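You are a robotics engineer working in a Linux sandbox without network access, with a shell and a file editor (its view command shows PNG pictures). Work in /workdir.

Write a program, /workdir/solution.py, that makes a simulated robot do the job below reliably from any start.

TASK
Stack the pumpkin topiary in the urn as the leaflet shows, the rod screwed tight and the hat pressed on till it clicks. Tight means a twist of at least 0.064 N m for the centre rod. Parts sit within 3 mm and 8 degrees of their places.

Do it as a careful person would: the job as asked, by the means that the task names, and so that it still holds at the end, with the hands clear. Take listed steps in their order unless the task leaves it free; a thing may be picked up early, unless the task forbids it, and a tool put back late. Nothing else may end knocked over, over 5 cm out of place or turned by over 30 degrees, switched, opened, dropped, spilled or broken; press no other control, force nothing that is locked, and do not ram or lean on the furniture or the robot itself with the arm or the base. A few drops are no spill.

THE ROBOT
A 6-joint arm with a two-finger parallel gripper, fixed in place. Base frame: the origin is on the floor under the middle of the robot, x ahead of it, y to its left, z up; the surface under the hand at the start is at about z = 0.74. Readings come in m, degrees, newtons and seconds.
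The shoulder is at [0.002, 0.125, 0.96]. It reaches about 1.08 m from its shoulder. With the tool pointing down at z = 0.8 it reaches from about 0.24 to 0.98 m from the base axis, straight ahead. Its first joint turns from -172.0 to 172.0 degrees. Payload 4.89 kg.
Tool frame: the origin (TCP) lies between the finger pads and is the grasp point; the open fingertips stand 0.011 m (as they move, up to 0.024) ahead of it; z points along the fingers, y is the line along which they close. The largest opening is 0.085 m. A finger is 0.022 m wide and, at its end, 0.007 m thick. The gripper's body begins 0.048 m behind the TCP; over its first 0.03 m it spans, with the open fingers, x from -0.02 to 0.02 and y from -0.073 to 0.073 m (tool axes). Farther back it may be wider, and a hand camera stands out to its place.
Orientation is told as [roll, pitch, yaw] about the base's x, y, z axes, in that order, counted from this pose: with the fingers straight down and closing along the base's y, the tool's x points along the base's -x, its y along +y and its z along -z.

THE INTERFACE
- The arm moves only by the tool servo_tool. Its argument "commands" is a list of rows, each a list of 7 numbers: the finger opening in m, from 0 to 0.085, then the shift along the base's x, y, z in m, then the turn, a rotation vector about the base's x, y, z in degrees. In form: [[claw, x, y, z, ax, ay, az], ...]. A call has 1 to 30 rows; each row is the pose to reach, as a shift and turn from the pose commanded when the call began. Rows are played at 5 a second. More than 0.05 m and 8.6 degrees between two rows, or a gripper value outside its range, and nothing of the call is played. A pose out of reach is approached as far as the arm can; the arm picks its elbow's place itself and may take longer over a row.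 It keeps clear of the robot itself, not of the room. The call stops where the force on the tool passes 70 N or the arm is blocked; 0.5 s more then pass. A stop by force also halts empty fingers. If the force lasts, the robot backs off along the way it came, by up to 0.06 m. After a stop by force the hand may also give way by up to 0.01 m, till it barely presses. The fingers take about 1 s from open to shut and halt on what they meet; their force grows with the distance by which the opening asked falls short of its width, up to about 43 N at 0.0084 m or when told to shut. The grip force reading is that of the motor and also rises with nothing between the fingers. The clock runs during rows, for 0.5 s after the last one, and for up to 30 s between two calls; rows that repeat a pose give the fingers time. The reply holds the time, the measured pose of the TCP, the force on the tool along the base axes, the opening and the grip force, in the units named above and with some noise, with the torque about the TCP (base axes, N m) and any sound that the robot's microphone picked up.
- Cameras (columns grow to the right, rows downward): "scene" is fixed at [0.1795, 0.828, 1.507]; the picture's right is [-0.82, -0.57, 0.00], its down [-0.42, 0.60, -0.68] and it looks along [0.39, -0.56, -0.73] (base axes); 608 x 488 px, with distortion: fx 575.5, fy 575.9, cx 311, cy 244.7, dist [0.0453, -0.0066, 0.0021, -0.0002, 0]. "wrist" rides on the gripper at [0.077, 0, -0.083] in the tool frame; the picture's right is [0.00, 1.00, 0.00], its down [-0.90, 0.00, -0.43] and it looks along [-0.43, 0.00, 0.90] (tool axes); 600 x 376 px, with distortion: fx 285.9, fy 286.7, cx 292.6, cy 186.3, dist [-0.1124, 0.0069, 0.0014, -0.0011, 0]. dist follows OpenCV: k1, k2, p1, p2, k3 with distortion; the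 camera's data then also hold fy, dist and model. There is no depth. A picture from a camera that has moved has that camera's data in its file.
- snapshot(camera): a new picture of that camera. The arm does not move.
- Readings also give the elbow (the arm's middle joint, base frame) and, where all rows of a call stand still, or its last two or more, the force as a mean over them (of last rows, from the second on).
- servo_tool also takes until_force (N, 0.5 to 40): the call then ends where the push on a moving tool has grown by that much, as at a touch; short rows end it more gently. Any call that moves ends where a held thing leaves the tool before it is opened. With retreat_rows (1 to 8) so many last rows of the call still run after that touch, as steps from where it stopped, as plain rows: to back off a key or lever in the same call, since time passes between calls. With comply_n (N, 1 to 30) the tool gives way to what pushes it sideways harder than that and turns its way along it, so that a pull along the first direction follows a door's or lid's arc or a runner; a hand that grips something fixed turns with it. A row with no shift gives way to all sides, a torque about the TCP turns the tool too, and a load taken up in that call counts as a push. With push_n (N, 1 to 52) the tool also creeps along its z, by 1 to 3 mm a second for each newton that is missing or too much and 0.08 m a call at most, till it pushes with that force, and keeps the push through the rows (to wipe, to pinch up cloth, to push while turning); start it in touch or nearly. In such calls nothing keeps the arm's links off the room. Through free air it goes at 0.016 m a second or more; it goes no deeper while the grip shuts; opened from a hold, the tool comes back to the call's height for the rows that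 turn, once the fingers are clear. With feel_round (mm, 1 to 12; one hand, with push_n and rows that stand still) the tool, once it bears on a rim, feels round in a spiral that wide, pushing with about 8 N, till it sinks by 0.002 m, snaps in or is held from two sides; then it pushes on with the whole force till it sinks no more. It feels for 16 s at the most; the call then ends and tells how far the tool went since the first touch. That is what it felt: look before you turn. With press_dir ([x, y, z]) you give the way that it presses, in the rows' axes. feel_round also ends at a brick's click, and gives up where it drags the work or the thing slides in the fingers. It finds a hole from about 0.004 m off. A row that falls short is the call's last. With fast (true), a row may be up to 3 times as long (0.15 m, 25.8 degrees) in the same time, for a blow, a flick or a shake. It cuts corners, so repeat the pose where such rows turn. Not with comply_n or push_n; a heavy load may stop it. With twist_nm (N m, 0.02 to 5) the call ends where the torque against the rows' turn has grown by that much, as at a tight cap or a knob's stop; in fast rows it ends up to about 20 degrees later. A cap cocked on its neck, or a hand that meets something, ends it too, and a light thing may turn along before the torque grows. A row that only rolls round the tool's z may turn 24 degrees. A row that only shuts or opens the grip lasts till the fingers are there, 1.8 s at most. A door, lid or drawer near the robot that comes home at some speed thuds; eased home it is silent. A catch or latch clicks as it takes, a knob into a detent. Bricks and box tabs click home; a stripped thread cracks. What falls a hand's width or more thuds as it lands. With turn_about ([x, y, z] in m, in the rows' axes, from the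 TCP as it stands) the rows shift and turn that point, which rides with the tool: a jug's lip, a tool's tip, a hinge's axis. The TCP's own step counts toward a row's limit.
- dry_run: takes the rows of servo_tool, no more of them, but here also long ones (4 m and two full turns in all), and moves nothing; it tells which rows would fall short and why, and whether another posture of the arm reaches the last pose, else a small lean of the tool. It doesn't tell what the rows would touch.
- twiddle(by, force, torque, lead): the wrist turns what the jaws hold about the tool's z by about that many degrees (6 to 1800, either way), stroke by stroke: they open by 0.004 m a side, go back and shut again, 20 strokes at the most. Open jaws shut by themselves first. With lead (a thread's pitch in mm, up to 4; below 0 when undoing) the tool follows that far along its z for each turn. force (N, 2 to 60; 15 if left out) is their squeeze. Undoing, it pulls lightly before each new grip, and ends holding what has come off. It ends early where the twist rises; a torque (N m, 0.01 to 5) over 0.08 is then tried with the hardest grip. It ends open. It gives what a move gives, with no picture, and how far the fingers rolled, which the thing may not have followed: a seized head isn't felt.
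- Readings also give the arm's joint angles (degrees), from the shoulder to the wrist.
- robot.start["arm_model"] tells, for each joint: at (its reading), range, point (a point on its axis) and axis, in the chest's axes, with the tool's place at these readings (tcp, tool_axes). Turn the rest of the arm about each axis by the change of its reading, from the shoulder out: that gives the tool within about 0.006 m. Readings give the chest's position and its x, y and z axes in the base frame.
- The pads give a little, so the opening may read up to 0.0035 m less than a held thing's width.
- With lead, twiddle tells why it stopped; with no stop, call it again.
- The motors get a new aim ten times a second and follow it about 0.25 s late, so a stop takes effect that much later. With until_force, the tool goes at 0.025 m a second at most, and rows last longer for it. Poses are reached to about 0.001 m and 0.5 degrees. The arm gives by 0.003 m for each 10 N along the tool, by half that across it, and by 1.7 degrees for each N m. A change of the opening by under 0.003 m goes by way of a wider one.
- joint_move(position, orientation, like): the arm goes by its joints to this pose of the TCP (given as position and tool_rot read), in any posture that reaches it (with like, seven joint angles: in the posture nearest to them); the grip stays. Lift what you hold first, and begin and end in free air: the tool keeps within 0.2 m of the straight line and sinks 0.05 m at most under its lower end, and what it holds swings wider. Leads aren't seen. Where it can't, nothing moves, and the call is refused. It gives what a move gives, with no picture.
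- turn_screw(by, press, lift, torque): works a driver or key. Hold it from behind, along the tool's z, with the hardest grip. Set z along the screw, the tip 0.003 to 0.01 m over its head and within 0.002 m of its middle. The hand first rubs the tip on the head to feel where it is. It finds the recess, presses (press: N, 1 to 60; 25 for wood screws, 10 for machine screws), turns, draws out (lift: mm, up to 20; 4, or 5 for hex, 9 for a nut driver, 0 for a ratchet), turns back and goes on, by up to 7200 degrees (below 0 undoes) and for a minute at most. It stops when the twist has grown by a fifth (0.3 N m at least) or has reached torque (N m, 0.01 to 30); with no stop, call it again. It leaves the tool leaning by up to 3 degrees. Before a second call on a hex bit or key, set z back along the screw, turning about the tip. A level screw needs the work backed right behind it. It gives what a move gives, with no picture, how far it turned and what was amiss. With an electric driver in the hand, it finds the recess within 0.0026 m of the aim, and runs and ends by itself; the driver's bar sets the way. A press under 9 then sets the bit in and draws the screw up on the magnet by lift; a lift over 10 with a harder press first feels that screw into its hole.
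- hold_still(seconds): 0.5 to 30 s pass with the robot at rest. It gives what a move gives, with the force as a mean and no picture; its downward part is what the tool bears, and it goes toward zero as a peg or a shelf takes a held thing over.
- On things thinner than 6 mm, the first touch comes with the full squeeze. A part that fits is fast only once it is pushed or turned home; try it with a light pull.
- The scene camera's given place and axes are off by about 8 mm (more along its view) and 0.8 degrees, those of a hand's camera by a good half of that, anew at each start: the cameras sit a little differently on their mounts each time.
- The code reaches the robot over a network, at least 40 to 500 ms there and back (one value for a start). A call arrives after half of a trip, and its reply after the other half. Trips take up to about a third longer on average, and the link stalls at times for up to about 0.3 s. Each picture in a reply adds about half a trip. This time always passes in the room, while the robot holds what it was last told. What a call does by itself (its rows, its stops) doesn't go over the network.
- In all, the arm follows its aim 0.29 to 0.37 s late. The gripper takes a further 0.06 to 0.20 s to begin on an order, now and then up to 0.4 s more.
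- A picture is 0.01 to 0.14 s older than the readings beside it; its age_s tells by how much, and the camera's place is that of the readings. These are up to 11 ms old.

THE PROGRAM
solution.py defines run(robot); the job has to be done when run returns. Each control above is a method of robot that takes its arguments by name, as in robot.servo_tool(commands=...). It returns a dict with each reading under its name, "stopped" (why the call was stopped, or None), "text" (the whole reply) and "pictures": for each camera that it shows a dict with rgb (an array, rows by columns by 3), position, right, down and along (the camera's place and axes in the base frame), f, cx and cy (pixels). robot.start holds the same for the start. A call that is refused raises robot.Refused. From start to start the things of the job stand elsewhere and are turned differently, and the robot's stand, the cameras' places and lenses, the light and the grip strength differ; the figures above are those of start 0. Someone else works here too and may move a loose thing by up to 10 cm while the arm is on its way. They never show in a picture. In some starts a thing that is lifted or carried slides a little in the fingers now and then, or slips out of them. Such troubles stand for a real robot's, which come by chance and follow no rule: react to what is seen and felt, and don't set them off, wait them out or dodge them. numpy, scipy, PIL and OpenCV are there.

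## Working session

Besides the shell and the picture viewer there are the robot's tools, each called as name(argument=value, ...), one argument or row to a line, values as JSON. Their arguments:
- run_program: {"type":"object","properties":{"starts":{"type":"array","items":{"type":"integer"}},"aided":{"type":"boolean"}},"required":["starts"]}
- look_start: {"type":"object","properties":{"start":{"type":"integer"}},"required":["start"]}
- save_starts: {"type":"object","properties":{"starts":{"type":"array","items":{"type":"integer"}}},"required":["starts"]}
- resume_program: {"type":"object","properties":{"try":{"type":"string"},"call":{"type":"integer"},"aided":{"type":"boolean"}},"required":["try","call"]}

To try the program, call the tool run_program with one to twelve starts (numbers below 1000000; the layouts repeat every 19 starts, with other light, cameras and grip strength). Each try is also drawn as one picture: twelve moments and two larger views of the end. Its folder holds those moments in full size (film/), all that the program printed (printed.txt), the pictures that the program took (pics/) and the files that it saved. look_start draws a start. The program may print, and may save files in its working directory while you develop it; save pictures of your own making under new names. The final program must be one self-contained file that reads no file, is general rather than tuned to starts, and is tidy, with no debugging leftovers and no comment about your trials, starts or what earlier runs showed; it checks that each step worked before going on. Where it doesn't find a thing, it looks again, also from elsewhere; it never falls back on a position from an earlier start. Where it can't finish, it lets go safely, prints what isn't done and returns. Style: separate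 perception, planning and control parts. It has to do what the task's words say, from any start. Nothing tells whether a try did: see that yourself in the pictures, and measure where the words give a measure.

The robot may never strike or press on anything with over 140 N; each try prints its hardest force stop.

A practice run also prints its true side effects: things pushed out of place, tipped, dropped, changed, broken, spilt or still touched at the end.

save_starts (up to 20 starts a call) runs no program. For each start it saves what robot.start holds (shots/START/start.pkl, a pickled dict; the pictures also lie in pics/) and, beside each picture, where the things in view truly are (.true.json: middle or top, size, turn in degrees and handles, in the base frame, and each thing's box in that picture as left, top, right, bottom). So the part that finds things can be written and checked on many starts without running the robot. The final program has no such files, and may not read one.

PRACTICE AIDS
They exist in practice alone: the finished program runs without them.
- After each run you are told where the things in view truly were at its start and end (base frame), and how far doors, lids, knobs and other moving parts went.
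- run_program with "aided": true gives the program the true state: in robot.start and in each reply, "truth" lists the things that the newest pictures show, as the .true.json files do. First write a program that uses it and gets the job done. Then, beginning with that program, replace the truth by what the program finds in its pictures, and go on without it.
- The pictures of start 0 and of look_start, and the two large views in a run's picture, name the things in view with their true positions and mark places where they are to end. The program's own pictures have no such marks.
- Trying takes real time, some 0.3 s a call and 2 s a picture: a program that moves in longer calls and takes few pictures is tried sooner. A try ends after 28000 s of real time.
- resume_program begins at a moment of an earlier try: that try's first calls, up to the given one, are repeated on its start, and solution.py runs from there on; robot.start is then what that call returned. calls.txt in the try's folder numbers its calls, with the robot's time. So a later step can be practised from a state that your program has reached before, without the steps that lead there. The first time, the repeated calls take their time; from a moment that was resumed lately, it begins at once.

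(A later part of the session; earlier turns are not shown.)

```bash
cd /workdir && cat src/10_common.py src/20_perception.py
```

```text
"""Build the pumpkin topiary: rod, pumpkins and leaf collars in turn, then the hat.

Parts of this file:
  1. the kit, the hand and some geometry
  2. perception: what the pictures show
  3. planning: reach, clearance, grasps and paths
  4. control: moving and feeling
  5. the job, step by step
"""
import re
from dataclasses import dataclass, field, replace
from functools import cached_property, lru_cache

import cv2
import numpy as np
from scipy import ndimage, optimize
from scipy.sparse import csgraph
from scipy.spatial.transform import Rotation

# =============================================================================
# 1. The kit, the hand and some geometry (m, degrees, N)
# =============================================================================


@dataclass(frozen=True)
class Kind:
    """A kind of thing on the table."""
    name: str
    colour: str
    radius: float
    height: float
    grip: float = 0.0    # width between the pads when it is held


ROD = Kind("centre rod", "wood", 0.006, 0.136, 0.012)
LARGE = Kind("orange pumpkin", "orange", 0.0290, 0.040, 0.0555)
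MEDIUM = Kind("white pumpkin", "grey", 0.0253, 0.035, 0.0475)
SMALL = Kind("purple pumpkin", "purple", 0.0211, 0.030, 0.040)
COLLAR = Kind("leaf collar", "leaf", 0.0239, 0.009, 0.0445)
HAT = Kind("witch hat", "black", 0.028, 0.056, 0.032)
MOSS = Kind("moss in the urn", "moss", 0.0474, 0.0)
PLINTH = Kind("plinth of the urn", "grey", 0.053, 0.0)
TRAY = Kind("tray", "grey", 0.135, 0.0)
LEAFLET = Kind("leaflet", "grey", 0.21, 0.0)

PUMPKINS = (LARGE, MEDIUM, SMALL)
STACK = (LARGE, COLLAR, MEDIUM, COLLAR, SMALL)      # from the moss upward, as on the leaflet
KIT = (ROD, *STACK, HAT)
LOBE = 45.0                                         # pumpkins and collars have eight lobes
BORE_RADIUS, HAT_SOCKET = 0.0069, 0.012

NOMINAL_TABLE = 0.74
URN_RADIUS, MOSS_HEIGHT = 0.055, 0.070
STUD_HEIGHT, THREAD_LENGTH = 0.012, 0.006
PLINTH_REACH, PLINTH_HEIGHT = 0.076, 0.018
TRAY_SIZE, TRAY_CORNER, TRAY_FLOOR, TRAY_RIM = (0.17, 0.21), 0.014, 0.004, 0.012
PEG_RADIUS, PEG_FOOT, PEG_TOP = 0.012, 0.006, 0.024  # the rod waits on a peg on one of the trays
LEAFLET_LEAN, LEAFLET_HEIGHT = 30.0, 0.265
CLOTH_HEIGHT = 0.125
THREAD_PITCH_MM = 1.0

FULL_OPEN, PAD_WIDTH = 0.085, 0.022
CAMERA_IN_TOOL = np.array([0.077, 0.0, -0.083])
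CAMERA_PITCH = 25.5      # with this lean of the tool the hand camera looks straight down
THREADING_LEAN = 27.0    # with this lean the rod passes between the palm and the camera
HOVER = 0.05             # the last look at a part is taken this high over the grasp
UP = np.array([0.0, 0.0, 1.0])
TOOL_DOWN = np.diag([-1.0, 1.0, -1.0])


class Trouble(Exception):
    """A step did not work; the message says what was seen or felt."""


def rotation(vector_deg):
    return Rotation.from_rotvec(vector_deg, degrees=True).as_matrix()


def rotation_vector(matrix):
    return Rotation.from_matrix(matrix).as_rotvec(degrees=True)


def turn_between(a, b):
    """The least turn that takes the unit vector a to b."""
    cross = np.cross(a, b)
    return rotation(unit(cross) * np.degrees(np.arctan2(np.linalg.norm(cross), a @ b)))


def heading(angle):
    angle = np.radians(angle)
    return np.stack([np.cos(angle), np.sin(angle), np.zeros_like(angle)], -1)


def azimuth(vector):
    return float(np.degrees(np.arctan2(vector[1], vector[0])))


def wrap(angle, period=360.0):
    return (angle + period / 2) % period - period / 2


def unit(vector):
    return vector / np.maximum(np.linalg.norm(vector, axis=-1, keepdims=True), 1e-12)


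def apart(a, b):
    """Distance between two places seen from above."""
    return float(np.hypot(a[0] - b[0], a[1] - b[1]))


def at_height(point, z):
    return np.array([point[0], point[1], z])


@dataclass(frozen=True, eq=False)
class Thing:
    """A thing and its place; its own z is its axis, its own x points between two lobes."""
    kind: Kind
    centre: np.ndarray
    frame: np.ndarray = field(default_factory=lambda: np.eye(3))

    @property
    def axis(self):
        return self.frame[:, 2]

    @property
    def yaw(self):
        return azimuth(self.frame[:, 0])

    @property
    def tilt(self):
        return float(np.degrees(np.arccos(np.clip(self.axis[2], -1, 1))))

    @property
    def foot(self):
        return self.centre - self.axis * self.kind.height / 2

    @property
    def top(self):
        return self.centre + self.axis * self.kind.height / 2

    def moved(self, shift, turn=np.zeros(3)):
        return Thing(self.kind, self.centre + shift, rotation(turn) @ self.frame)

    def to_own(self, place):
        return (place - self.centre) @ self.frame

    def to_base(self, own):
        return self.centre + own @ self.frame.T


@dataclass(frozen=True, eq=False)
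class Pose:
    """A pose of the tool: its body leans toward the heading `yaw`, with the camera on top."""
    point: np.ndarray
    yaw: float
    lean: float = 0.0
    roll: float = 0.0

    @cached_property
    def axes(self):
        angles = [self.roll, self.lean, self.yaw]
        return Rotation.from_euler("xyz", angles, degrees=True).as_matrix() @ TOOL_DOWN

    def shifted(self, shift):
        return replace(self, point=self.point + shift)

    def raised(self, rise):
        return self.shifted(rise * UP)

    def turned(self, turn, pivot):
        """The pose after a turn, given as a matrix, about a place."""
        roll, lean, yaw = Rotation.from_matrix(turn @ self.axes @ TOOL_DOWN).as_euler("xyz", degrees=True)
        return Pose(pivot + turn @ (self.point - pivot), self.yaw + wrap(yaw - self.yaw), lean, roll)

    def toward(self, other, share):
        def mix(a, b):
            return a + share * (b - a)
        return Pose(mix(self.point, other.point), mix(self.yaw, other.yaw),
                    mix(self.lean, other.lean), mix(self.roll, other.roll))

    def steps_to(self, other, shift, turn):
        """Poses along the straight way to `other`, no farther apart than shift and turn."""
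        angle = np.hypot(other.yaw - self.yaw, np.hypot(other.lean - self.lean, other.roll - self.roll))
        count = int(np.ceil(max(np.linalg.norm(other.point - self.point) / shift, angle / turn, 1.0)))
        return [self.toward(other, (k + 1) / count) for k in range(count)]

    def with_tool_point_at(self, in_tool, place):
        """The same attitude, moved so that a point that rides with the tool is at `place`."""
        return replace(self, point=place - self.axes @ in_tool)

    def to_tool(self, place):
        return (place - self.point) @ self.axes

    def to_base(self, in_tool):
        return self.point + in_tool @ self.axes.T

    def holding(self, thing):
        """The thing in the tool's frame."""
        return Thing(thing.kind, self.to_tool(thing.centre), self.axes.T @ thing.frame)

    def carrying(self, held):
        """A held thing in the base frame."""
        return Thing(held.kind, self.to_base(held.centre), self.axes @ held.frame)

    def placed(self, spheres):
        return np.c_[self.to_base(spheres[:, :3]), spheres[:, 3]]


@dataclass
class Scene:
    """What is known of the work place."""
    table: float = NOMINAL_TABLE
    moss: np.ndarray = None                      # middle of the moss in the urn
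    urn_yaw: float = 0.0
    leaflet: Thing = None                        # middle of its lower edge; its x points into it
    trays: list = field(default_factory=list)
    heaps: list = field(default_factory=list)    # cloths, as upright cylinders (x, y, radius, top)
    peg: np.ndarray = None
    loose: list = field(default_factory=list)
    mounted: int = 0                             # how many parts of the kit are in their places

    @property
    def wanted(self):
        return KIT[self.mounted:]

    def place(self, index):
        """A part of the kit as it sits in the finished topiary."""
        kind = KIT[index]
        foot = ROD.height - HAT_SOCKET if kind is HAT else sum(below.height for below in KIT[1:index])
        return Thing(kind, self.moss + (foot + kind.height / 2) * UP, rotation(self.urn_yaw * UP))

    def support(self, place):
        """Height of the surface that a part at this place stands on."""
        return self.table + TRAY_FLOOR * any(tray_distance(tray, place) < 0 for tray in self.trays)


def tray_distance(tray, places):
    """Signed distance from a tray's outer edge, seen from above; below zero inside."""
    over = np.abs(tray.to_own(places)[..., :2]) - (np.array(TRAY_SIZE) / 2 - TRAY_CORNER)
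    return np.linalg.norm(np.maximum(over, 0), axis=-1) + np.minimum(over.max(-1), 0) - TRAY_CORNER


def fingertip_reach(opening):
    """How far the fingertips stand ahead of the TCP; they swing on links as they close."""
    link = 0.0571
    return 0.011 + link * (np.sqrt(1 - ((opening / 2 - 0.005) / link) ** 2) - 0.754)


def finger_spheres(opening):
    """Small spheres (x, y, z, radius) over the two fingers, in the tool frame."""
    half, tip = opening / 2, fingertip_reach(opening)
    outline = [(0.001, 0.001), (0.006, 0.001), (0.012, 0.007), (0.012, 0.016), (0.012, 0.026)]
    return np.array([(x, side * (half + out), tip - back, 0.001) for side in (-1, 1)
                     for x in (-0.010, -0.005, 0.0, 0.005, 0.010) for out, back in outline])


def hand_spheres(opening):
    """Spheres over the linkage, the body and the camera, in the tool frame."""
    half, tip = opening / 2, fingertip_reach(opening)
    spheres = [(0, 0, z, 0.044) for z in (-0.125, -0.15, -0.18)]
    spheres += [(0.082, 0, -0.101, 0.023), (0.05, 0, -0.115, 0.010)]
    for side in (-1, 1):
        links = np.linspace((0, side * (half + 0.021), tip - 0.046), (0, side * 0.060, -0.076), 4)
        spheres += [(*place, 0.015) for place in links]
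        spheres += [(0, side * (half + 0.006), tip - 0.040, 0.015), (0, side * 0.010, -0.066, 0.019),
                    (0, side * 0.030, -0.085, 0.020)]
        spheres += [(-0.044, side * 0.012, z, 0.017) for z in (-0.092, -0.110)]
    return np.array(spheres)


def finger_hulls(opening):
    """Corners of convex bodies round each finger and its links, in the tool frame."""
    half, tip = opening / 2, fingertip_reach(opening)
    finger = [(half, tip), (half + 0.008, tip), (half + 0.013, tip - 0.006), (half + 0.013, tip - 0.04), (half, tip - 0.04)]
    links = [(half + 0.001, tip - 0.036), (half + 0.022, tip - 0.036), (0.072, -0.066), (0.3 * half + 0.002, -0.07)]
    return [np.array([(x, side * y, z) for y, z in outline for x in (-depth, depth)])
            for side in (-1, 1) for outline, depth in ((finger, 0.0115), (links, 0.016))]


# =============================================================================
# 2. Perception
# =============================================================================

# Colours as log(red / green) and log(blue / green), once the table's wood has set the white balance.
WOOD_TINT = (0.22, -0.33)
TINTS = {"wood": [WOOD_TINT, (0.27, -0.45), (0.16, -0.2)], "grey": [(0.01, -0.02)], "moss": [(-0.16, -0.41)],
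         "leaf": [(-0.31, -0.85)], "orange": [(0.70, -1.2), (0.6, -0.65)], "purple": [(0.6, 1.0), (0.3, 0.55)]}
TONE_AXES = np.array([[1 / 3, 1 / 3, 1 / 3], [1, -1, 0], [0, -1, 1]], np.float32)
DARK_LEVEL = 8.0
HAT_PROFILE = [(0.0277, 0.0), (0.0277, 0.0036), (0.016, 0.005), (0.0135, 0.017), (0.0005, 0.056)]
ROD_PROFILE = [(0.0055, 0.0), (0.0059, 0.004), (0.0059, 0.133), (0.004, 0.136)]


class View:
    """A picture with the place of its camera; `mount` corrects that place in the camera's axes."""

    def __init__(self, picture, mount=np.zeros(6), hulls=()):
        self.rgb = cv2.GaussianBlur(np.asarray(picture["rgb"], np.float32), (0, 0), 0.6)
        self.focal = np.array([picture["f"], picture.get("fy", picture["f"])], float)
        self.middle = np.array([picture["cx"], picture["cy"]], float)
        self.lens = np.array(picture.get("dist", np.zeros(5)), float)
        self.given_position = np.array(picture["position"], float)
        self.given_axes = Rotation.from_matrix([picture["right"], picture["down"], picture["along"]]).as_matrix()
        self.hulls = hulls
        self.correct(mount)

    def correct(self, mount):
        self.mount = mount
        self.position = self.given_position + mount[:3] @ self.given_axes
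        self.axes = rotation(mount[3:]) @ self.given_axes
        vars(self).pop("clear", None)

    def project(self, points):
        local = (points - self.position) @ self.axes.T
        depth = np.maximum(local[..., 2], 1e-3)
        x, y = np.clip(local[..., 0] / depth, -1.8, 1.8), np.clip(local[..., 1] / depth, -1.8, 1.8)
        k1, k2, p1, p2, k3 = self.lens
        r2 = x * x + y * y
        radial = 1 + r2 * (k1 + r2 * (k2 + r2 * k3))
        bent = [x * radial + 2 * p1 * x * y + p2 * (r2 + 2 * x * x),
                y * radial + 2 * p2 * x * y + p1 * (r2 + 2 * y * y)]
        return np.stack(bent, -1) * self.focal + self.middle

    def line_pixels(self, points, tangents):
        """Where points on lines are in the picture, and the lines' normals there."""
        pixels = self.project(points)
        along = unit(self.project(points + 1e-4 * tangents) - pixels)
        return pixels, np.stack([along[..., 1], -along[..., 0]], -1)

    def aim(self, z):
        """The place at height z in the middle of the picture."""
        return self.position + self.axes[2] * (z - self.position[2]) / min(self.axes[2][2], -0.1)

    @cached_property
    def clear(self):
        """1 where the picture is not covered by the robot's own fingers."""
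        mask = np.pad(np.ones(np.subtract(self.rgb.shape[:2], 4), np.uint8), 2)
        for corners in self.hulls:
            cv2.fillConvexPoly(mask, cv2.convexHull(self.project(corners).round().astype(np.int32)), 0)
        return mask.astype(np.float32)

    @cached_property
    def tone(self):
        """Brightness and two tints on a log scale, with the wood at its usual values."""
        tone = np.log(self.rgb + DARK_LEVEL) @ TONE_AXES.T
        some = tone[::3, ::3].reshape(-1, 3)
        wood = some[(some[:, 0] > 4.2) & (np.abs(some[:, 1:] - WOOD_TINT) < (0.19, 0.2)).all(1)]
        usual = np.median(wood, 0) if len(wood) > 200 else np.array([5.0, *WOOD_TINT])
        return (tone - usual + (0.0, *WOOD_TINT)).astype(np.float32)

    @cached_property
    def colours(self):
        """For each colour's name, 1 where the picture has that colour."""
        tint = self.tone[..., 1:]
        miss = np.array([np.min([np.linalg.norm(tint - np.float32(each), axis=-1) for each in tints], 0)
                         for tints in TINTS.values()])
        masks = {name: miss.argmin(0) == k for k, name in enumerate(TINTS)}
        masks["black"] = self.tone[..., 0] < -0.7 - 1.5 * np.linalg.norm(tint - (0.08, -0.05), axis=-1)
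        return {name: mask.astype(np.float32) for name, mask in masks.items()}

    @cached_property
    def slopes(self):
        """How the tone changes along the columns and along the rows."""
        tone = cv2.GaussianBlur(self.tone * np.float32([1.0, 2.0, 2.0]), (0, 0), 0.8)
        return [cv2.Sobel(tone, cv2.CV_32F, dx, 1 - dx, scale=1 / 4) for dx in (1, 0)]


def sample(image, pixels, method=cv2.INTER_LINEAR):
    """Values of an image at an array of pixels; zero outside it."""
    flat = pixels.reshape(-1, 2).astype(np.float32)
    rows = np.resize(flat, (-(-len(flat) // 512), 512, 2))
    values = cv2.remap(image, rows, None, method).reshape((-1,) + image.shape[2:])
    return values[:len(flat)].reshape(pixels.shape[:-1] + image.shape[2:])


# ---- What the things look like ----------------------------------------------


@lru_cache(maxsize=None)
def surface(kind):
    """Points on a part's surface, in its own frame."""
    angles = np.arange(0, 360, LOBE / 16 if kind in PUMPKINS else 1.25)[:, None]
    if kind in PUMPKINS:
        latitude = np.radians(np.linspace(-88, 88, 37))
        girth = np.cos(latitude) ** 0.75
        groove = 0.17 * (1 - np.abs(np.sin(np.radians(4 * angles))) ** 0.37)
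        radii = kind.radius * (0.3 + 0.7 * girth) * (1 - groove * girth ** 0.67)
        heights = kind.height / 2 * np.sin(latitude)
    elif kind is COLLAR:
        radii = np.interp(np.abs(wrap(angles, LOBE)), [0, 7.5, 15, 22.5], [0.0176, 0.0211, 0.0232, kind.radius])
        heights = np.array([-0.003, kind.height / 2])
    else:
        profile = np.array(HAT_PROFILE if kind is HAT else ROD_PROFILE)
        if kind is HAT:
            profile = np.vstack([profile[:-2], np.linspace(profile[-2], profile[-1], 24)])
        radii, heights = profile[:, 0], profile[:, 1] - kind.height / 2
    return (heading(angles) * radii[..., None] + heights[:, None] * UP).reshape(-1, 3)


def outline(kind, eye, count=96):
    """Evenly spaced points and tangents on a part's outline as an eye sees it, in its own frame."""
    points = surface(kind)
    middle = -0.016 * UP if kind is HAT else np.zeros(3)
    along = unit(middle - eye)
    plane = turn_between(UP, -along)[:, :2]
    flat = (points - eye) @ plane / ((points - eye) @ along)[:, None]
    if kind is ROD:
        order = cv2.convexHull(flat.astype(np.float32), returnPoints=False)[:, 0]
    else:
        sector = (np.arctan2(flat[:, 1], flat[:, 0]) / (2 * np.pi) % 1 * count).astype(int)
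        order = np.lexsort((np.hypot(*flat.T), sector))
        order = order[np.append(np.diff(sector[order]) != 0, True)]
    order = np.append(order, order[0])
    length = np.append(0, np.cumsum(np.linalg.norm(np.diff(flat[order], axis=0), axis=1)))
    even = np.linspace(0, length[-1], count, endpoint=False)
    chosen = np.stack([np.interp(even, length, column) for column in points[order].T], -1)
    flat = (chosen - eye) @ plane / ((chosen - eye) @ along)[:, None]
    return chosen, unit(np.roll(flat, -1, 0) - np.roll(flat, 1, 0)) @ plane.T


def circle(radius, z, count, facing=None, least=0.0):
    """Points and tangents of a level circle; with `facing`, only its side toward that direction."""
    angles = np.arange(count) * 360 / count
    if facing is not None:
        angles = angles[heading(angles) @ facing > least]
    return radius * heading(angles) + z * UP, heading(angles + 90)


def segment(a, b, count):
    return np.linspace(a, b, count), np.tile(unit(np.subtract(b, a)), (count, 1))


def bore_rims(kind, eye):
    """The near rim of a part's bore, and as much of the far rim as shows through it."""
    near, far = np.sign(eye[2]) * (kind.height / 2 - 0.001 * (kind is not COLLAR)) * np.array([1, -1])
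    points, tangents = circle(BORE_RADIUS, far, 28)
    crossing = points + (eye - points) * (near - far) / (eye[2] - far)
    shown = np.hypot(crossing[:, 0], crossing[:, 1]) < BORE_RADIUS - 0.0008
    return [circle(BORE_RADIUS, near, 28), (points[shown], tangents[shown])]


def lines_of(thing, view):
    """Points and tangents, in the thing's own frame, of the lines that it shows in a view."""
    kind, eye = thing.kind, thing.to_own(view.position)
    if kind is MOSS:
        lines = [circle(kind.radius, 0.0, 180)]
    elif kind in (TRAY, PLINTH):
        x, y = np.array(TRAY_SIZE) / 2 if kind is TRAY else (kind.radius, kind.radius)
        corner = TRAY_CORNER if kind is TRAY else 0.002
        lines = [segment((side * x, corner - y, 0), (side * x, y - corner, 0), 30) for side in (-1, 1)]
        lines += [segment((corner - x, side * y, 0), (x - corner, side * y, 0), 30) for side in (-1, 1)]
    elif kind is LEAFLET:
        slope = 0.08 * np.array([np.tan(np.radians(LEAFLET_LEAN)), 0, 1])
        left, right = np.array([0, kind.radius, 0]), np.array([0, -kind.radius, 0])
        lines = [segment(left, right, 60), segment(left, left + slope, 10), segment(right, right + slope, 10)]
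    else:
        lines = [outline(kind, eye)]
        if kind is HAT:
            lines += [circle(radius, z - kind.height / 2, 40, unit(eye), least)
                      for (radius, z), least in zip(HAT_PROFILE[2:4], (-0.1, -0.25))]
        elif kind in STACK and abs(unit(eye)[2]) > 0.5:
            lines += bore_rims(kind, eye)
    return np.vstack([points for points, _ in lines]), np.vstack([tangents for _, tangents in lines])


# ---- Measuring a thing by its edges -----------------------------------------


def nearest_edges(view, pixels, normals, reach, brightness_counts):
    """Along each normal, how far off the clearest edge is (in pixels) and how far it can be trusted."""
    offsets = np.arange(-reach - 1, reach + 1.01, 0.25)
    colours = sample(view.rgb, pixels[:, None] + normals[:, None] * offsets[:, None], cv2.INTER_CUBIC)
    tone = colours / (colours.mean(1, keepdims=True) + DARK_LEVEL) @ TONE_AXES.T * (brightness_counts, 2.0, 2.0)
    step = np.linalg.norm(tone[:, 8:] - tone[:, :-8], axis=-1)
    offsets = offsets[4:-4]
    peaks = (step >= np.roll(step, 1, 1)) & (step > np.roll(step, -1, 1))
    peaks[:, [0, -1]] = False
    best = np.argmax(peaks * step * np.exp(-0.7 * (offsets / reach) ** 2), 1)
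    strength = (peaks * step)[np.arange(len(best)), best]
    return offsets[best], np.clip((strength - 0.03) / 0.12, 0, 1)


@dataclass
class Measurement:
    thing: Thing
    support: float       # share of the visible lines that the pictures confirm
    visible: float       # share of the lines that are in the pictures


def measure(thing, views, shift_spread, turn_spread=0.0, mount_spread=0.0, reaches=(4, 2.5, 1.5)):
    """Fit a thing's lines to the edges in the views. The spreads tell how far off its place, its
    attitude and the camera's mount may be; a corrected mount is left in the views."""
    spread = np.concatenate([np.broadcast_to(shift_spread, 3), np.broadcast_to(turn_spread, 3),
                             np.broadcast_to(mount_spread, 6)])
    free, mount = np.flatnonzero(spread), views[0].mount
    brightness_counts = 1.0 if thing.kind in KIT else 0.0

    def posed(values):
        change = np.zeros(12)
        change[free] = values * spread[free]
        if spread[6:].any():
            for view in views:
                view.correct(mount + change[6:])
        return thing.moved(change[:3], change[3:6])

    def misses(values):
        now = posed(values)
        return np.concatenate([np.sum((view.project(now.to_base(own)) - found) * normals, 1)
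                               for view, own, found, normals, _ in pairs])

    def residuals(values):
        miss = misses(values)
        softened = np.sign(miss) * np.sqrt(np.log1p((3 * miss / reach) ** 2))
        return np.append(0.7 * softened * np.sqrt(trust), values)

    values = np.zeros(len(free))
    for reach in reaches:
        now, pairs, total = posed(values), [], 0
        for view in views:
            own, tangents = lines_of(now, view)
            pixels, normals = view.line_pixels(now.to_base(own), tangents @ now.frame.T)
            shown = sample(view.clear, pixels) > 0.99
            total += len(own)
            if shown.sum() > 4:
                offsets, trust = nearest_edges(view, pixels[shown], normals[shown], reach, brightness_counts)
                found = pixels[shown] + normals[shown] * offsets[:, None]
                pairs.append((view, own[shown], found, normals[shown], trust))
        if not pairs:
            return Measurement(thing, 0.0, 0.0)
        trust = np.concatenate([pair[-1] for pair in pairs])
        values = optimize.least_squares(residuals, values, max_nfev=10, ftol=1e-4).x
    support = np.mean((np.abs(misses(values)) < 0.8) * np.minimum(1, 2 * trust))
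    return Measurement(posed(values), float(support), len(trust) / total)


def edge_agreement(view, pixels, normals):
    """From 0 to 1: how clearly an edge runs through each pixel, square to its normal."""
    dx, dy = (sample(slope, pixels) for slope in view.slopes)
    x, y = normals[..., :1], normals[..., 1:]
    across, along = np.linalg.norm(dx * x + dy * y, axis=-1), np.linalg.norm(dx * y - dy * x, axis=-1)
    excess = np.maximum(across - along, 0)
    return excess / (excess + 0.06 + 0.5 * along) * sample(view.clear, pixels)


def best_match(thing, views, reach, turns=(0.0,)):
    """The thing, shifted on its level by up to `reach` and turned about its axis, to suit the views best."""
    scales = [(view.project(thing.centre + 1e-3 * np.eye(3)[:2]) - view.project(thing.centre)) / 1e-3 for view in views]
    steps = np.arange(-reach, reach + 1e-6, 1.2 / np.abs(scales).max())
    shifts = np.stack(np.meshgrid(steps, steps, [0.0]), -1).reshape(-1, 3)
    rated = []
    for turn in turns:
        turned, score = thing.moved(0.0, turn * thing.axis), 0.0
        for view in views:
            own, tangents = (array[::2] for array in lines_of(turned, view))
            normals = view.line_pixels(turned.to_base(own), tangents @ turned.frame.T)[1]
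            score += edge_agreement(view, view.project(turned.to_base(own) + shifts[:, None]), normals).mean(1)
        rated.append((score.max(), turned.moved(shifts[score.argmax()])))
    return max(rated, key=lambda pair: pair[0])[1]
```

```bash
cd /workdir && cat src/21_finding.py
```

```text
# ---- Finding things on the table --------------------------------------------

FINGER_MARGIN_PX = 15


class TopView:
    """Pictures laid out as a map of a square piece of one level."""

    def __init__(self, views, middle, reach, cell):
        self.views, self.cell = views, cell
        steps = np.arange(-reach, reach, cell)
        self.places = middle + np.stack([*np.meshgrid(steps, steps), np.zeros((len(steps),) * 2)], -1)
        self.pixels = [view.project(self.places) for view in views]
        self.clear = [sample(cv2.erode(view.clear, np.ones((FINGER_MARGIN_PX,) * 2)), pixels)
                      for view, pixels in zip(views, self.pixels)]

    def kernel_places(self, reach):
        steps = self.cell * np.arange(-int(reach / self.cell), int(reach / self.cell) + 1)
        return np.stack([*np.meshgrid(steps, steps), np.zeros((len(steps),) * 2)], -1)

    @cached_property
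    def seen(self):
        return np.sum(self.clear, 0)

    def total(self, colour):
        """In how many of the views each place has this colour."""
        return np.sum([sample(view.colours[colour], pixels) * clear
                       for view, pixels, clear in zip(self.views, self.pixels, self.clear)], 0)

    def mean(self, total, kernel):
        """Mean under a kernel round each place; it fades where little of the kernel was seen."""
        kernel = (kernel / kernel.sum()).astype(np.float32)
        return smear(total, kernel) / np.maximum(smear(self.seen, kernel), 0.7)

    def colour_between(self, colour, inner, outer):
        radii = np.linalg.norm(self.kernel_places(outer), axis=-1)
        return self.mean(self.total(colour), (radii >= inner) & (radii <= outer))

    def roundness(self, radius):
        """How well a circle of this radius round each place follows edges."""
        around = self.kernel_places(radius + 0.006)
        ring = np.exp(-0.5 * ((np.linalg.norm(around, axis=-1) - radius) / 0.0015) ** 2)
        twice = 2 * np.arctan2(around[..., 1], around[..., 0])
        ring /= ring.sum()
        total = 0.0
        for view, pixels, clear in zip(self.views, self.pixels, self.clear):
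            tone = sample(view.tone, pixels) * np.float32([1.0, 2.0, 2.0])
            dx, dy = (cv2.Sobel(tone, cv2.CV_32F, k, 1 - k, scale=1 / 4) for k in (1, 0))
            weight = cv2.erode(clear, np.ones((3, 3))) / ((dx * dx + dy * dy).sum(-1) + 0.1 ** 2)
            total += smear((dx * dx - dy * dy).sum(-1) * weight, ring * np.cos(twice))
            total += smear((2 * dx * dy).sum(-1) * weight, ring * np.sin(twice))
        return total / np.maximum(smear(self.seen, ring), 0.8)

    def peaks(self, score, spacing, least):
        """(score, place) of the local maxima, the best first."""
        size = 2 * int(spacing / self.cell) + 1
        found = np.argwhere((score == ndimage.maximum_filter(score, size)) & (score > least))
        return sorted(((float(score[r, c]), self.places[r, c]) for r, c in found), key=lambda peak: -peak[0])


def smear(image, kernel):
    return cv2.filter2D(image.astype(np.float32), -1, kernel.astype(np.float32), borderType=cv2.BORDER_CONSTANT)


def find_moss(views, near, reach=0.6):
    """The green disc in the urn, on the level of `near`, or None. A stack may hide its middle."""
    top = TopView(views, near, reach, 0.003)
    score = top.colour_between("moss", 0.031, 0.043) - top.colour_between("moss", 0.054, 0.066)
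    peaks = top.peaks(cv2.GaussianBlur(score, (0, 0), 1.0), 0.05, 0.55)
    return Thing(MOSS, peaks[0][1]) if peaks else None


def best_template(top, kind, inside, outside, yaws, allowed):
    """Where a template is most grey inside and least so outside: (score, thing)."""
    around, grey, rated = top.kernel_places(kind.radius + 0.04), top.total("grey"), []
    for yaw in yaws:
        own = around @ rotation(yaw * UP)
        score = (top.mean(grey, inside(own)) + top.mean(top.seen - grey, outside(own)) - 1) * allowed(top.places, yaw)
        place = np.unravel_index(score.argmax(), score.shape)
        rated.append((score[place], Thing(kind, top.places[place], rotation(yaw * UP))))
    return max(rated, key=lambda pair: pair[0])


def find_leaflet(views, scene):
    """The lower edge of the leaflet, which stands behind the urn and faces it."""
    def paper(own):
        return (own[..., 0] > 0.002) & (own[..., 0] < 0.035) & (np.abs(own[..., 1]) < LEAFLET.radius - 0.01)

    def table(own):
        return (np.abs(own[..., 0] + 0.012) < 0.01) & (np.abs(own[..., 1]) < LEAFLET.radius) | \
               (np.abs(own[..., 0]) < 0.02) & (np.abs(np.abs(own[..., 1]) - LEAFLET.radius - 0.025) < 0.012)

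    def behind_urn(places, yaw):
        return (np.abs((places - scene.moss) @ heading(yaw) - 0.23) < 0.17) & \
               (np.abs((places - scene.moss) @ heading(yaw + 90)) < 0.2)

    top = TopView(views, at_height(scene.moss, scene.table), 0.62, 0.005)
    score, leaflet = best_template(top, LEAFLET, paper, table, azimuth(scene.moss) + np.arange(-90, 91, 3), behind_urn)
    return leaflet if score > 0.5 else None


def behind_leaflet(scene, places):
    if scene.leaflet is None:
        return np.zeros(places.shape[:-1], bool)
    own = scene.leaflet.to_own(places)
    return (own[..., 0] > -0.005) & (np.abs(own[..., 1]) < LEAFLET.radius + 0.4 * own[..., 0])


def find_trays(views, scene):
    def band(low, high):
        return lambda own: np.abs(tray_distance(Thing(TRAY, np.zeros(3)), own) - (low + high) / 2) < (high - low) / 2

    top = TopView(views, at_height(scene.moss, scene.table + TRAY_RIM), 0.5, 0.004)
    free, trays = ~behind_leaflet(scene, top.places), []
    for _ in range(2):
        score, tray = best_template(top, TRAY, band(-0.025, -0.002), band(0.002, 0.016), np.arange(0, 180, 3),
                                    lambda places, yaw: free)
        if score > 0.5:
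            trays.append(tray)
            free = free & (tray_distance(tray, top.places) > 0.07)
    return trays


def find_heaps(views, scene):
    """Heaps of cloth: patches of orange or purple that are much larger than any pumpkin."""
    top = TopView(views, at_height(scene.moss, scene.table + 0.03), 0.7, 0.005)
    heaps = []
    for colour in ("orange", "purple"):
        cloth = (top.total(colour) > 0.5 * np.maximum(top.seen, 1)) & ~behind_leaflet(scene, top.places)
        cloth = ndimage.binary_fill_holes(ndimage.binary_closing(cloth, iterations=2))
        depth = ndimage.distance_transform_edt(cloth) * top.cell
        labels, count = ndimage.label(depth > 0.012)
        for label in range(1, count + 1):
            if depth[labels == label].max() > 0.04:
                (x, y), radius = cv2.minEnclosingCircle(top.places[labels == label][:, :2].astype(np.float32))
                heaps += [(x, y, radius, scene.table + CLOTH_HEIGHT / 2), (x, y, radius / 2, scene.table + CLOTH_HEIGHT)]
    return heaps


def part_candidates(kind, views, scene, near, reach):
    """(score, part) for each place round `near` that has the roundness and colour of a standing part."""
    level, radius = {ROD: (PEG_FOOT, PEG_RADIUS), HAT: (0.005, HAT.radius)}.get(
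        kind, (kind.height / 2 + 0.003, kind.radius - 0.0013))
    top = TopView(views, at_height(near, scene.table + level), reach, 0.002)

    def inside(*colours):
        return sum(top.colour_between(colour, 0.0, 0.8 * radius) for colour in colours)

    colour = top.colour_between(kind.colour, 0.4 * radius, 0.8 * radius)
    if kind is HAT:                 # its brim may shine grey, but its band stays orange
        band = inside("orange")
        colour = (1.5 * colour + 4 * np.minimum(band, 0.1)) * (band < 0.6) * (inside("purple", "leaf") < 0.3)
    elif kind is MEDIUM:            # in shadow it takes on the colour of the table
        colour = (1 + colour) / 2 * (1 - 2 * inside("orange", "purple", "leaf", "moss", "black"))
    elif kind is ROD:               # what shows from above is the round foot of its peg
        colour *= 2 * top.colour_between("grey", 1.2 * radius, 2 * radius)
    else:
        colour -= top.colour_between(kind.colour, 1.35 * radius, 1.7 * radius)
    beside_urn = np.linalg.norm((top.places - scene.moss)[..., :2], axis=-1) > URN_RADIUS + 0.005
    score = top.roundness(radius) * np.clip(colour, 0, 1) * beside_urn * ~behind_leaflet(scene, top.places)
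    return [(value, standing(kind, place, scene)) for value, place in top.peaks(score, 0.02, 0.25)]


def standing(kind, place, scene):
    foot = scene.table + PEG_FOOT if kind is ROD else scene.support(place)
    return Thing(kind, at_height(place, foot + kind.height / 2))


def in_sight(thing, view):
    """How much of the thing's lines is in the picture and not behind the fingers."""
    own = lines_of(thing, view)[0]
    return float(sample(view.clear, view.project(thing.to_base(own))).mean())


def confirm(part, views, reach):
    """Measure an upright part that is within `reach` of its place, in the two views that show it best."""
    def worth(view):
        return in_sight(part, view) ** 3 / np.linalg.norm(view.position - part.centre)

    shown = sorted((view for view in views if in_sight(part, view) > 0.55), key=worth)[-2:]
    if not shown:
        return Measurement(part, 0.0, 0.0)
    lobed = part.kind in STACK
    part = best_match(part, shown, reach, np.arange(-LOBE / 2, LOBE / 2, LOBE / 6) if lobed else (0.0,))
    return measure(part, shown, (0.003, 0.003, 0.0), (0.0, 0.0, 6.0 * lobed))


def find_parts(kind, views, scene, near, reach):
    """(sureness, part) for the parts of this kind that stand round `near`, the surest first."""
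    rated = []
    for score, part in part_candidates(kind, views, scene, near, reach)[:6]:
        found = confirm(part, views, 0.005)
        if score * found.support > 0.23 and found.support > 0.45:
            rated.append((score * found.support, found.thing))
    return sorted(rated, key=lambda pair: -pair[0])


def update_parts(scene, views, near, reach):
    """Bring the list of loose parts up to date; returns those that the views show."""
    def is_new(part):
        return all(apart(part.centre, other.centre) > 0.02 for other in seen)

    def may_be_there(part):
        return max(in_sight(part, view) for view in views) < 0.8 or confirm(part, views, 0.003).support > 0.45

    rated = [pair for kind in dict.fromkeys(scene.wanted)
             for pair in find_parts(kind, views, scene, near, reach)[:scene.wanted.count(kind)]]
    seen = []
    for _, part in sorted(rated, key=lambda pair: -pair[0]):
        if is_new(part):
            seen.append(part)
    scene.loose = [part for part in scene.loose if is_new(part) and may_be_there(part)] + seen
    return seen


def update_furnishings(scene, views, overview):
    """Find the leaflet, the trays and the cloths in the hand camera's views and the scene camera's."""
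    leaflet = find_leaflet(views + [overview], scene)
    if leaflet is not None:
        scene.leaflet = measure(leaflet, views, (0.006, 0.006, 0.0), (0.0, 0.0, 2.0), reaches=(6, 3, 1.5)).thing
    scene.trays = [measure(tray, views, (0.005, 0.005, 0.0), (0.0, 0.0, 2.0), reaches=(5, 2.5, 1.5)).thing
                   for tray in find_trays(views, scene)]
    scene.heaps = find_heaps(views + [overview], scene)


def calibrate(views, moss, height_spread):
    """Correct the hand camera's mount, so that all views agree on the disc of moss; measures that disc."""
    return measure(Thing(MOSS, moss), views, (0.01, 0.01, height_spread),
                   mount_spread=(0.004, 0.004, 0.008, 0.5, 0.5, 0.5), reaches=(12, 8, 5, 3, 2, 1.5))


def measure_urn_yaw(scene, views):
    plinth = Thing(PLINTH, at_height(scene.moss, scene.table + PLINTH_HEIGHT))
    plinth = best_match(plinth, views, 0.0, np.arange(0, 90, 2.0))
    return measure(plinth, views, 0.0, (0.0, 0.0, 3.0)).thing.yaw


def measure_moss(view, expected):
    """The middle of the moss, on the level where it is expected, or None."""
    for guess in (Thing(MOSS, expected), find_moss([view], expected, 0.2)):
        if guess is not None:
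            found = measure(guess, [view], (0.004, 0.004, 0.0), reaches=(6, 3, 1.5))
            if found.support * found.visible > 0.42:
                return found.thing.centre
    return None


def measure_held(part, view):
    """A held part that may have slid or turned in the fingers."""
    if part.kind is ROD:
        return measure(part, [view], 0.003, (1.5, 1.5, 0.0), reaches=(8, 4, 2.5, 1.5))
    lobed = part.kind in STACK
    part = best_match(part, [view], 0.008, np.arange(-LOBE / 2, LOBE / 2, LOBE / 6) if lobed else (0.0,))
    return measure(part, [view], 0.003, (4.0, 4.0, 6.0 * lobed), reaches=(5, 3, 2, 1.5))


def measure_mounted(part, view):
    """A part that is on the urn's axis, at about its place."""
    lobed = part.kind in STACK
    part = best_match(part, [view], 0.0, np.arange(-LOBE / 2, LOBE / 2, LOBE / 6) if lobed else (0.0,))
    return measure(part, [view], (0.0003, 0.0003, 0.004), (0.0, 0.0, 6.0 * lobed), reaches=(6, 3, 1.5))


class Eyes:
    """Takes pictures, and keeps the correction for the hand camera's mount."""

    def __init__(self, robot, hand):
        self.robot, self.hand = robot, hand
        self.mount = np.zeros(6)

    def hand_view(self):
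        hulls = [self.hand.pose.to_base(corners) for corners in finger_hulls(self.hand.width)]
        return View(self.robot.snapshot(camera="wrist")["pictures"]["wrist"], self.mount, hulls)

    def overview(self):
        return View(self.robot.snapshot(camera="scene")["pictures"]["scene"])
```

```bash
cd /workdir && cat src/30_planning.py
```

```text
# =============================================================================
# 3. Planning
# =============================================================================


class ArmModel:
    """Kinematics of the arm in the posture it starts in: elbow up, wrist over the tool."""

    JOINT_MARGIN = 4.0
    LEAST_ELBOW_BEND = 14.0

    def __init__(self, start):
        model = start["arm_model"]
        chest, turn = np.array(start["chest position"]), np.array(start["chest axes"]).T
        self.moving = [i for i, (low, high) in enumerate(model["range"]) if high > low]
        self.home = np.array(model["at"], float)[self.moving]
        self.points = np.array(model["point"], float)[self.moving] @ turn.T + chest
        self.axes = unit(np.array(model["axis"], float)[self.moving] @ turn.T)
        self.tcp = turn @ np.array(model["tcp"]) + chest
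        self.tool = turn @ Rotation.from_matrix(np.array(model["tool_axes"]).T).as_matrix()
        self.low, self.high = (np.array(model["range"], float)[self.moving]
                               + [self.JOINT_MARGIN, -self.JOINT_MARGIN]).T
        self.low[2] = self.LEAST_ELBOW_BEND
        self.home_yaw = azimuth(-self.tool[:, 0])

    def forward(self, joints):
        """For rows of joint angles: joint points, joint axes, TCP and tool axes."""
        count = len(joints)
        turn, shift = np.tile(np.eye(3), (count, 1, 1)), np.zeros((count, 3))
        points, axes = [], []
        for i, (point, axis) in enumerate(zip(self.points, self.axes)):
            points.append(turn @ point + shift)
            axes.append(turn @ axis)
            turn = turn @ rotation(np.outer(joints[:, i] - self.home[i], axis))
            shift = points[-1] - turn @ point
        return np.stack(points, 1), np.stack(axes, 1), turn @ self.tcp + shift, turn @ self.tool

    def natural_yaw(self, point):
        """The yaw at which the last joint is in the middle of its range."""
        return self.home_yaw + self.home[5] + self.swing(point)

    def swing(self, point):
        pivot = self.points[0]
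        return azimuth(point - pivot) - azimuth(self.tcp - pivot)

    def inverse(self, poses):
        """Joint angles for each pose, and whether the arm gets there within its limits."""
        goal = np.array([pose.point for pose in poses])
        goal_axes = np.array([pose.axes for pose in poses])
        joints = np.tile(self.home, (len(poses), 1))
        joints[:, 0] += [self.swing(pose.point) for pose in poses]
        joints[:, 5] = [self.natural_yaw(pose.point) - pose.yaw for pose in poses]
        for _ in range(25):
            points, axes, tcp, tool = self.forward(joints)
            twist = np.radians(rotation_vector(goal_axes @ tool.transpose(0, 2, 1)))
            error = np.hstack([goal - tcp, 0.3 * twist])
            miss = np.linalg.norm(error, axis=1)
            if miss.max() < 2e-4:
                break
            jacobian = np.concatenate([np.cross(axes, tcp[:, None] - points), 0.3 * axes], 2)
            normal = jacobian @ jacobian.transpose(0, 2, 1) + 1e-5 * np.eye(6)
            step = np.degrees(np.linalg.solve(normal, jacobian @ error[..., None])[..., 0])
            joints += step * np.minimum(1, 20 / (np.abs(step).max(1, keepdims=True) + 1e-9))
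            joints[:, 2] = np.maximum(joints[:, 2], self.low[2] / 2)
        within = ((joints >= self.low) & (joints <= self.high)).all(1)
        return joints, within & (miss < 1e-3) & (np.abs(joints[:, 4] - 90) < 70)

    def link_spheres(self, joints):
        """Spheres (x, y, z, radius) round the forearm and the wrist, for rows of joint angles."""
        points, axes, _, tool = self.forward(joints)
        elbow, first, second, flange = points[:, 2], points[:, 3], points[:, 4], points[:, 5]
        out = -tool[:, :, 2]
        centre = flange + out * np.sum((second - flange) * out, 1, keepdims=True)
        links = [(elbow, first, 9), (first, second + 0.02 * unit(second - first), 5),
                 (second - 0.02 * unit(centre - second), centre, 4), (centre + 0.02 * out, flange, 4)]
        places = np.concatenate([np.linspace(a, b, count, axis=1) for a, b, count in links], 1)
        return np.concatenate([places, np.full(places.shape[:2] + (1,), 0.055)], 2)


def part_spheres(part):
    """Spheres over a part, in whatever frame the part is given in."""
    kind = part.kind
    if kind is ROD:
        thick = kind.radius
        own = np.linspace(-UP, UP, 12) * (kind.height / 2 - thick)
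    else:
        thick = 0.003 if kind is HAT else kind.height / 2
        own = circle(kind.radius - thick, thick - kind.height / 2, 12)[0]
    return np.c_[part.to_base(own), np.full(len(own), thick)]


class Obstacles:
    """Distances to all that stands on the table; most of it is taken as upright cylinders."""

    def __init__(self, scene):
        self.scene = scene
        posts = list(scene.heaps)
        if scene.moss is not None:
            x, y, z = scene.moss
            posts += [(x, y, URN_RADIUS, z + 0.002), (x, y, PLINTH_REACH, scene.table + PLINTH_HEIGHT),
                      (x, y, 0.003, z + STUD_HEIGHT)]
        if scene.peg is not None:
            posts.append((*scene.peg[:2], 0.004, scene.table + PEG_TOP))
        for part in scene.loose + [scene.place(index) for index in range(scene.mounted)]:
            posts += self.posts_of(part)
        self.posts = posts

    @staticmethod
    def posts_of(part):
        kind, (x, y, _) = part.kind, part.centre
        if kind is HAT:
            return [(x, y, kind.radius, part.foot[2] + 0.004), (x, y, kind.grip / 2, part.top[2])]
        return [(x, y, kind.radius, part.top[2])]

    def distance(self, places):
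        def beside_and_above(beside, above):
            return np.where((beside > 0) & (above > 0), np.hypot(beside, above), np.maximum(beside, above))

        scene, z = self.scene, places[..., 2]
        nearest = np.full(z.shape, 1.0)
        for x, y, radius, top in self.posts:
            beside = np.hypot(places[..., 0] - x, places[..., 1] - y) - radius
            nearest = np.minimum(nearest, beside_and_above(beside, z - top))
        for tray in scene.trays:
            beside = np.abs(tray_distance(tray, places) + 0.003) - 0.003
            nearest = np.minimum(nearest, beside_and_above(beside, z - scene.table - TRAY_RIM))
        if scene.leaflet is not None:
            lean = np.radians(LEAFLET_LEAN)
            setback = np.clip(z - scene.table, 0, LEAFLET_HEIGHT) * np.tan(lean)
            before = (setback - scene.leaflet.to_own(places)[..., 0]) * np.cos(lean) - 0.003
            nearest = np.minimum(nearest, np.maximum(before, z - scene.table - LEAFLET_HEIGHT - 0.01))
        return nearest


def approach_opening(kind):
    return kind.grip + (0.022 if kind in (ROD, HAT) else 0.016)


def grip_poses(part, yaw, lean):
    """Poses that hold an upright part from this side: the deep hold first, then a shallow one."""
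    kind, pose = part.kind, Pose(part.centre, yaw, lean)
    if kind is ROD:
        return [replace(pose, point=part.top - 0.022 * UP)]
    sine, cosine = np.sin(np.radians(max(lean, 0.1))), np.cos(np.radians(lean))
    corner = np.array([-PAD_WIDTH / 2, 0, fingertip_reach(kind.grip)])
    level, up = np.array([cosine, 0, sine]), np.array([sine, 0, -cosine])
    # The pads' lowest corner comes `below` the middle of the part, and `bearing` below its widest band.
    if kind is HAT:
        depths = [(kind.height / 2 - 0.005, 0.006)]
    elif kind is COLLAR:
        depths = [(0.003, 0.0065)]
    else:
        depths = [(below, below) for below in (min(0.014, kind.height / 2 - 0.003), 0.006)]
    poses = []
    for below, bearing in depths:
        back = -bearing * sine / cosine
        front = min(bearing * cosine / sine, PAD_WIDTH / cosine + back)
        poses.append(pose.with_tool_point_at(corner + below * up + (back + front) / 2 * level, part.centre))
    return poses


def rod_passes(held, length):
    """Whether the rod misses palm and camera when it stands out of a held part by this length."""
    x, _, z = (held.top + np.outer(np.linspace(0, length, 20), held.axis)).T
    palm = (z < -0.046) & (x - ROD.radius < 0.021 + 0.017 * (z < -0.08))
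    camera = (z < -0.082) & (x + ROD.radius > 0.064)
    return length < 0 or not (palm | camera).any()


def upright_attitude(held):
    """Lean and roll of the tool that make a held part stand upright."""
    x, y, z = TOOL_DOWN @ held.axis
    return -float(np.degrees(np.arcsin(x))), float(np.degrees(np.arctan2(y, z)))


class Planner:
    """Chooses poses and paths that the arm can reach without touching anything."""

    PATH_MARGIN = 0.015
    LEANS = (THREADING_LEAN, 14.0, 0.0, 35.0, 42.0)

    def __init__(self, model, scene, hand):
        self.model, self.scene, self.hand = model, scene, hand

    def supposing(self, **changes):
        """A planner for the scene with some things changed or left out."""
        return Planner(self.model, replace(self.scene, **changes), self.hand)

    # ---- Reach and room ----

    @property
    def hub(self):
        """A place in open space, between the base and the urn, where the tool can take any attitude."""
        bearing = 0.0 if self.scene.moss is None else np.clip(azimuth(self.scene.moss), -50, 90)
        return 0.52 * heading(bearing) + (self.scene.table + 0.34) * UP

    def clearance(self, poses, opening, held=None):
        """For each pose the least gap round fingers, hand, arm and held part; -1 if out of reach."""
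        obstacles = Obstacles(self.scene)
        joints, reached = self.model.inverse(poses)
        fingers, body = finger_spheres(opening), hand_spheres(opening)
        if held is not None:
            fingers = np.vstack([fingers, part_spheres(held)])

        def gaps(spheres, table_counts):
            distance = obstacles.distance(spheres[..., :3])
            if table_counts:
                distance = np.minimum(distance, spheres[..., 2] - self.scene.table)
            return (distance - spheres[..., 3]).min(1)

        # The bulkier and the less exactly known a piece of the robot is, the more room it gets.
        gap = np.minimum.reduce([gaps(np.array([pose.placed(fingers) for pose in poses]), False),
                                 gaps(np.array([pose.placed(body) for pose in poses]), True) - 0.003,
                                 gaps(self.model.link_spheres(joints), True) - 0.010])
        return np.where(reached, gap, -1.0)

    def robot_accepts(self, poses):
        """Whether the robot, which knows its own body, would reach these poses."""
        way = [replace(self.hand.pose, point=self.hub), replace(poses[0], point=self.hub)]
        return self.hand.rehearse(way + poses)[len(way):].all()

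    def best(self, options, opening, held=None, enough=0.015, least=0.001):
        """Of options (poses, cost), the last pose of the one that has room at the lowest cost, or None."""
        if not options:
            return None
        gaps = np.split(self.clearance([pose for poses, _ in options for pose in poses], opening, held),
                        np.cumsum([len(poses) for poses, _ in options])[:-1])
        rated = sorted((cost + 3 * max(0.0, 1 - gap.min() / enough), k)
                       for k, ((_, cost), gap) in enumerate(zip(options, gaps)) if gap.min() >= least)
        return next((options[k][0][-1] for _, k in rated if self.robot_accepts(options[k][0])), None)

    def yaws(self, point, step, phase=0.0):
        """All yaws phase + k * step that the last joint allows near this point."""
        middle = self.model.natural_yaw(point)
        first = middle + wrap(phase - middle, step)
        return [yaw for yaw in first + step * np.arange(-180 // step, 180 // step + 1) if abs(yaw - middle) < 178]

    # ---- Paths ----

    def way_points(self, start, goal):
        """Poses that a path may go through: over its ends, from there toward the hub, and at the hub."""
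        places = [self.hub]
        for end, other in ((start, goal), (goal, start)):
            inward = unit(at_height(self.hub - end.point, 0.0))
            heights = {end.point[2] + rise for rise in (0.02, 0.06, 0.12, 0.2)} | {other.point[2]}
            places += [at_height(end.point + shift * inward, z) for shift in (0.0, 0.12) for z in heights
                       if end.point[2] < z < self.hub[2] + 0.1]
        return [replace(end, point=place) for place in places for end in (start, goal)]

    def path(self, goal):
        """The shortest clear way from here to goal, through as few way points as will do."""
        hand = self.hand
        nodes = [hand.pose, goal] + self.way_points(hand.pose, goal)
        gaps = self.clearance(nodes, hand.gap, hand.held)
        if gaps[1] < 0:
            raise Trouble("a pose that is needed is blocked or out of reach")

        def room_needed(poses):
            points = np.array([pose.point for pose in poses])
            near_ends = [max(gaps[k], -0.02) - 0.002 + 0.1 * np.linalg.norm(points - nodes[k].point, axis=1)
                         for k in (0, 1)]
            return np.minimum(self.PATH_MARGIN, np.minimum(*near_ends))

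        @lru_cache(maxsize=None)
        def is_clear(a, b):
            poses = nodes[a].steps_to(nodes[b], 0.012, 5.0)
            return (self.clearance(poses, hand.gap, hand.held) >= room_needed(poses)).all()

        places = np.array([(*pose.point, pose.yaw / 400, pose.lean / 200) for pose in nodes])
        length = np.linalg.norm(places[:, None] - places, axis=-1) + 0.03
        length[:, gaps < room_needed(nodes)] = np.inf
        while True:
            before = csgraph.dijkstra(length, indices=0, return_predecessors=True)[1]
            if before[1] < 0:
                raise Trouble("no clear path was found for the arm")
            legs = [(before[1], 1)]
            while legs[0][0] != 0:
                legs.insert(0, (before[legs[0][0]], legs[0][0]))
            blocked = next((leg for leg in legs if not is_clear(*leg)), None)
            if blocked is None:
                route = [nodes[end] for _, end in legs]
                blocked = next((leg for leg, reached in zip(legs, hand.rehearse(route)) if not reached), None)
                if blocked is None:
                    return route
            length[blocked] = np.inf

    # ---- Poses to look from ----

    @staticmethod
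    def camera_pose(target, distance, yaw, lean, aside=(0.0, 0.0)):
        """The pose from which the hand camera sees target, `aside` of the picture's middle."""
        pitch = np.radians(CAMERA_PITCH)
        along, down = np.array([-np.sin(pitch), 0, np.cos(pitch)]), np.array([-np.cos(pitch), 0, -np.sin(pitch)])
        ray = unit(along + aside[0] * np.array([0.0, 1.0, 0.0]) + aside[1] * down)
        return Pose(target, yaw, lean).with_tool_point_at(CAMERA_IN_TOOL + distance * ray, target)

    def close_view(self, target, distance, yaw, lean=CAMERA_PITCH, aside=(0.0, 0.0)):
        """A free pose near the one asked for, from which the hand camera sees target, or None."""
        options = [([self.camera_pose(target, distance + farther, turned, lean + steeper, aside)],
                    abs(turned - yaw) / 100 + 20 * farther + steeper / 8)
                   for farther in (0.0, 0.04, 0.08) for steeper in (0, 15, 30) for turned in self.yaws(target, 15, yaw)]
        return self.best(options, self.hand.gap, self.hand.held, enough=0.03, least=0.012)

    def high_view(self, target, turn=0.0):
        """A pose over all that stands on the table, as near as can be to looking down on target, or None."""
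        options = []
        for share in np.arange(0, 0.9, 0.1):
            place = at_height(target + share * (self.hub - target), self.scene.table)
            options += [([self.camera_pose(place, 0.44, self.model.natural_yaw(place) + turn + more, 15.0)],
                         10 * share + abs(more) / 60) for more in (0, -25, 25, -50, 50)]
        return self.best(options, self.hand.gap, self.hand.held)

    # ---- Poses to work in ----

    def grasp(self, part, rod_length):
        """A pose that holds an upright part, with each pad across two lobes where that has room, and
        that leaves a way for the rod, if that is to stand out of the part; None if there is none."""
        kind, options = part.kind, []
        leans = {ROD: (0.0, 14.0, 27.0), HAT: sorted(self.LEANS)}.get(kind, self.LEANS)
        for rank, lean in enumerate(leans):
            for yaw in self.yaws(part.centre, LOBE / 2 if kind is COLLAR else LOBE / 4, part.yaw):
                off_lobes = abs(wrap(yaw - part.yaw, LOBE)) / (LOBE / 2) if kind in STACK else 0.0
                for shallow, pose in enumerate(grip_poses(part, yaw, lean)):
                    cost = 5 * rank + 2.0 * np.sqrt(off_lobes) + 1.2 * shallow + abs(yaw - self.hand.pose.yaw) / 400
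                    if rod_passes(pose.holding(part), rod_length):
                        options.append(([pose.raised(rise) for rise in (HOVER + 0.01, 0.025, 0.008, 0.0)], cost))
        others = [other for other in self.scene.loose if apart(other.centre, part.centre) > 0.02]
        return self.supposing(loose=others, peg=None).best(options, approach_opening(kind), enough=0.008)

    def setting_pose(self, place, travel):
        """The pose that sets the held part upright on its place, coming from `travel` above it; or None."""
        held, now = self.hand.held, self.hand.pose
        lean, roll = upright_attitude(held)
        if held.kind in STACK:
            yaws = self.yaws(place.centre, LOBE, place.yaw - Pose(now.point, 0.0, lean, roll).carrying(held).yaw)
        else:
            yaws = self.yaws(place.centre, 15.0, now.yaw)
        wished = self.model.natural_yaw(place.centre) if held.kind is ROD else now.yaw
        options = []
        for yaw in yaws:
            pose = Pose(place.foot, yaw, lean, roll).with_tool_point_at(held.foot, place.foot)
            options.append(([pose.raised(travel), pose.raised(travel / 2), pose], abs(yaw - wished) / 100))
        return self.supposing(mounted=0).best(options, approach_opening(held.kind), enough=0.02, least=-0.002)

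    def free_place(self, kind):
        """A place for a part on the open table, on the robot's side of the urn."""
        scene = self.scene
        around = heading(azimuth(self.hub - scene.moss if apart(self.hub, scene.moss) > 0.1 else -scene.moss)
                         + np.arange(-80, 81, 10.0))
        places = np.concatenate([scene.moss + radius * around for radius in (0.15, 0.18, 0.21)])
        places[:, 2] = scene.table + TRAY_RIM
        room = np.minimum(Obstacles(scene).distance(places), 0.07) - 0.05 * np.linalg.norm(places - self.hub, axis=1)
        return standing(kind, places[room.argmax()], scene)
```

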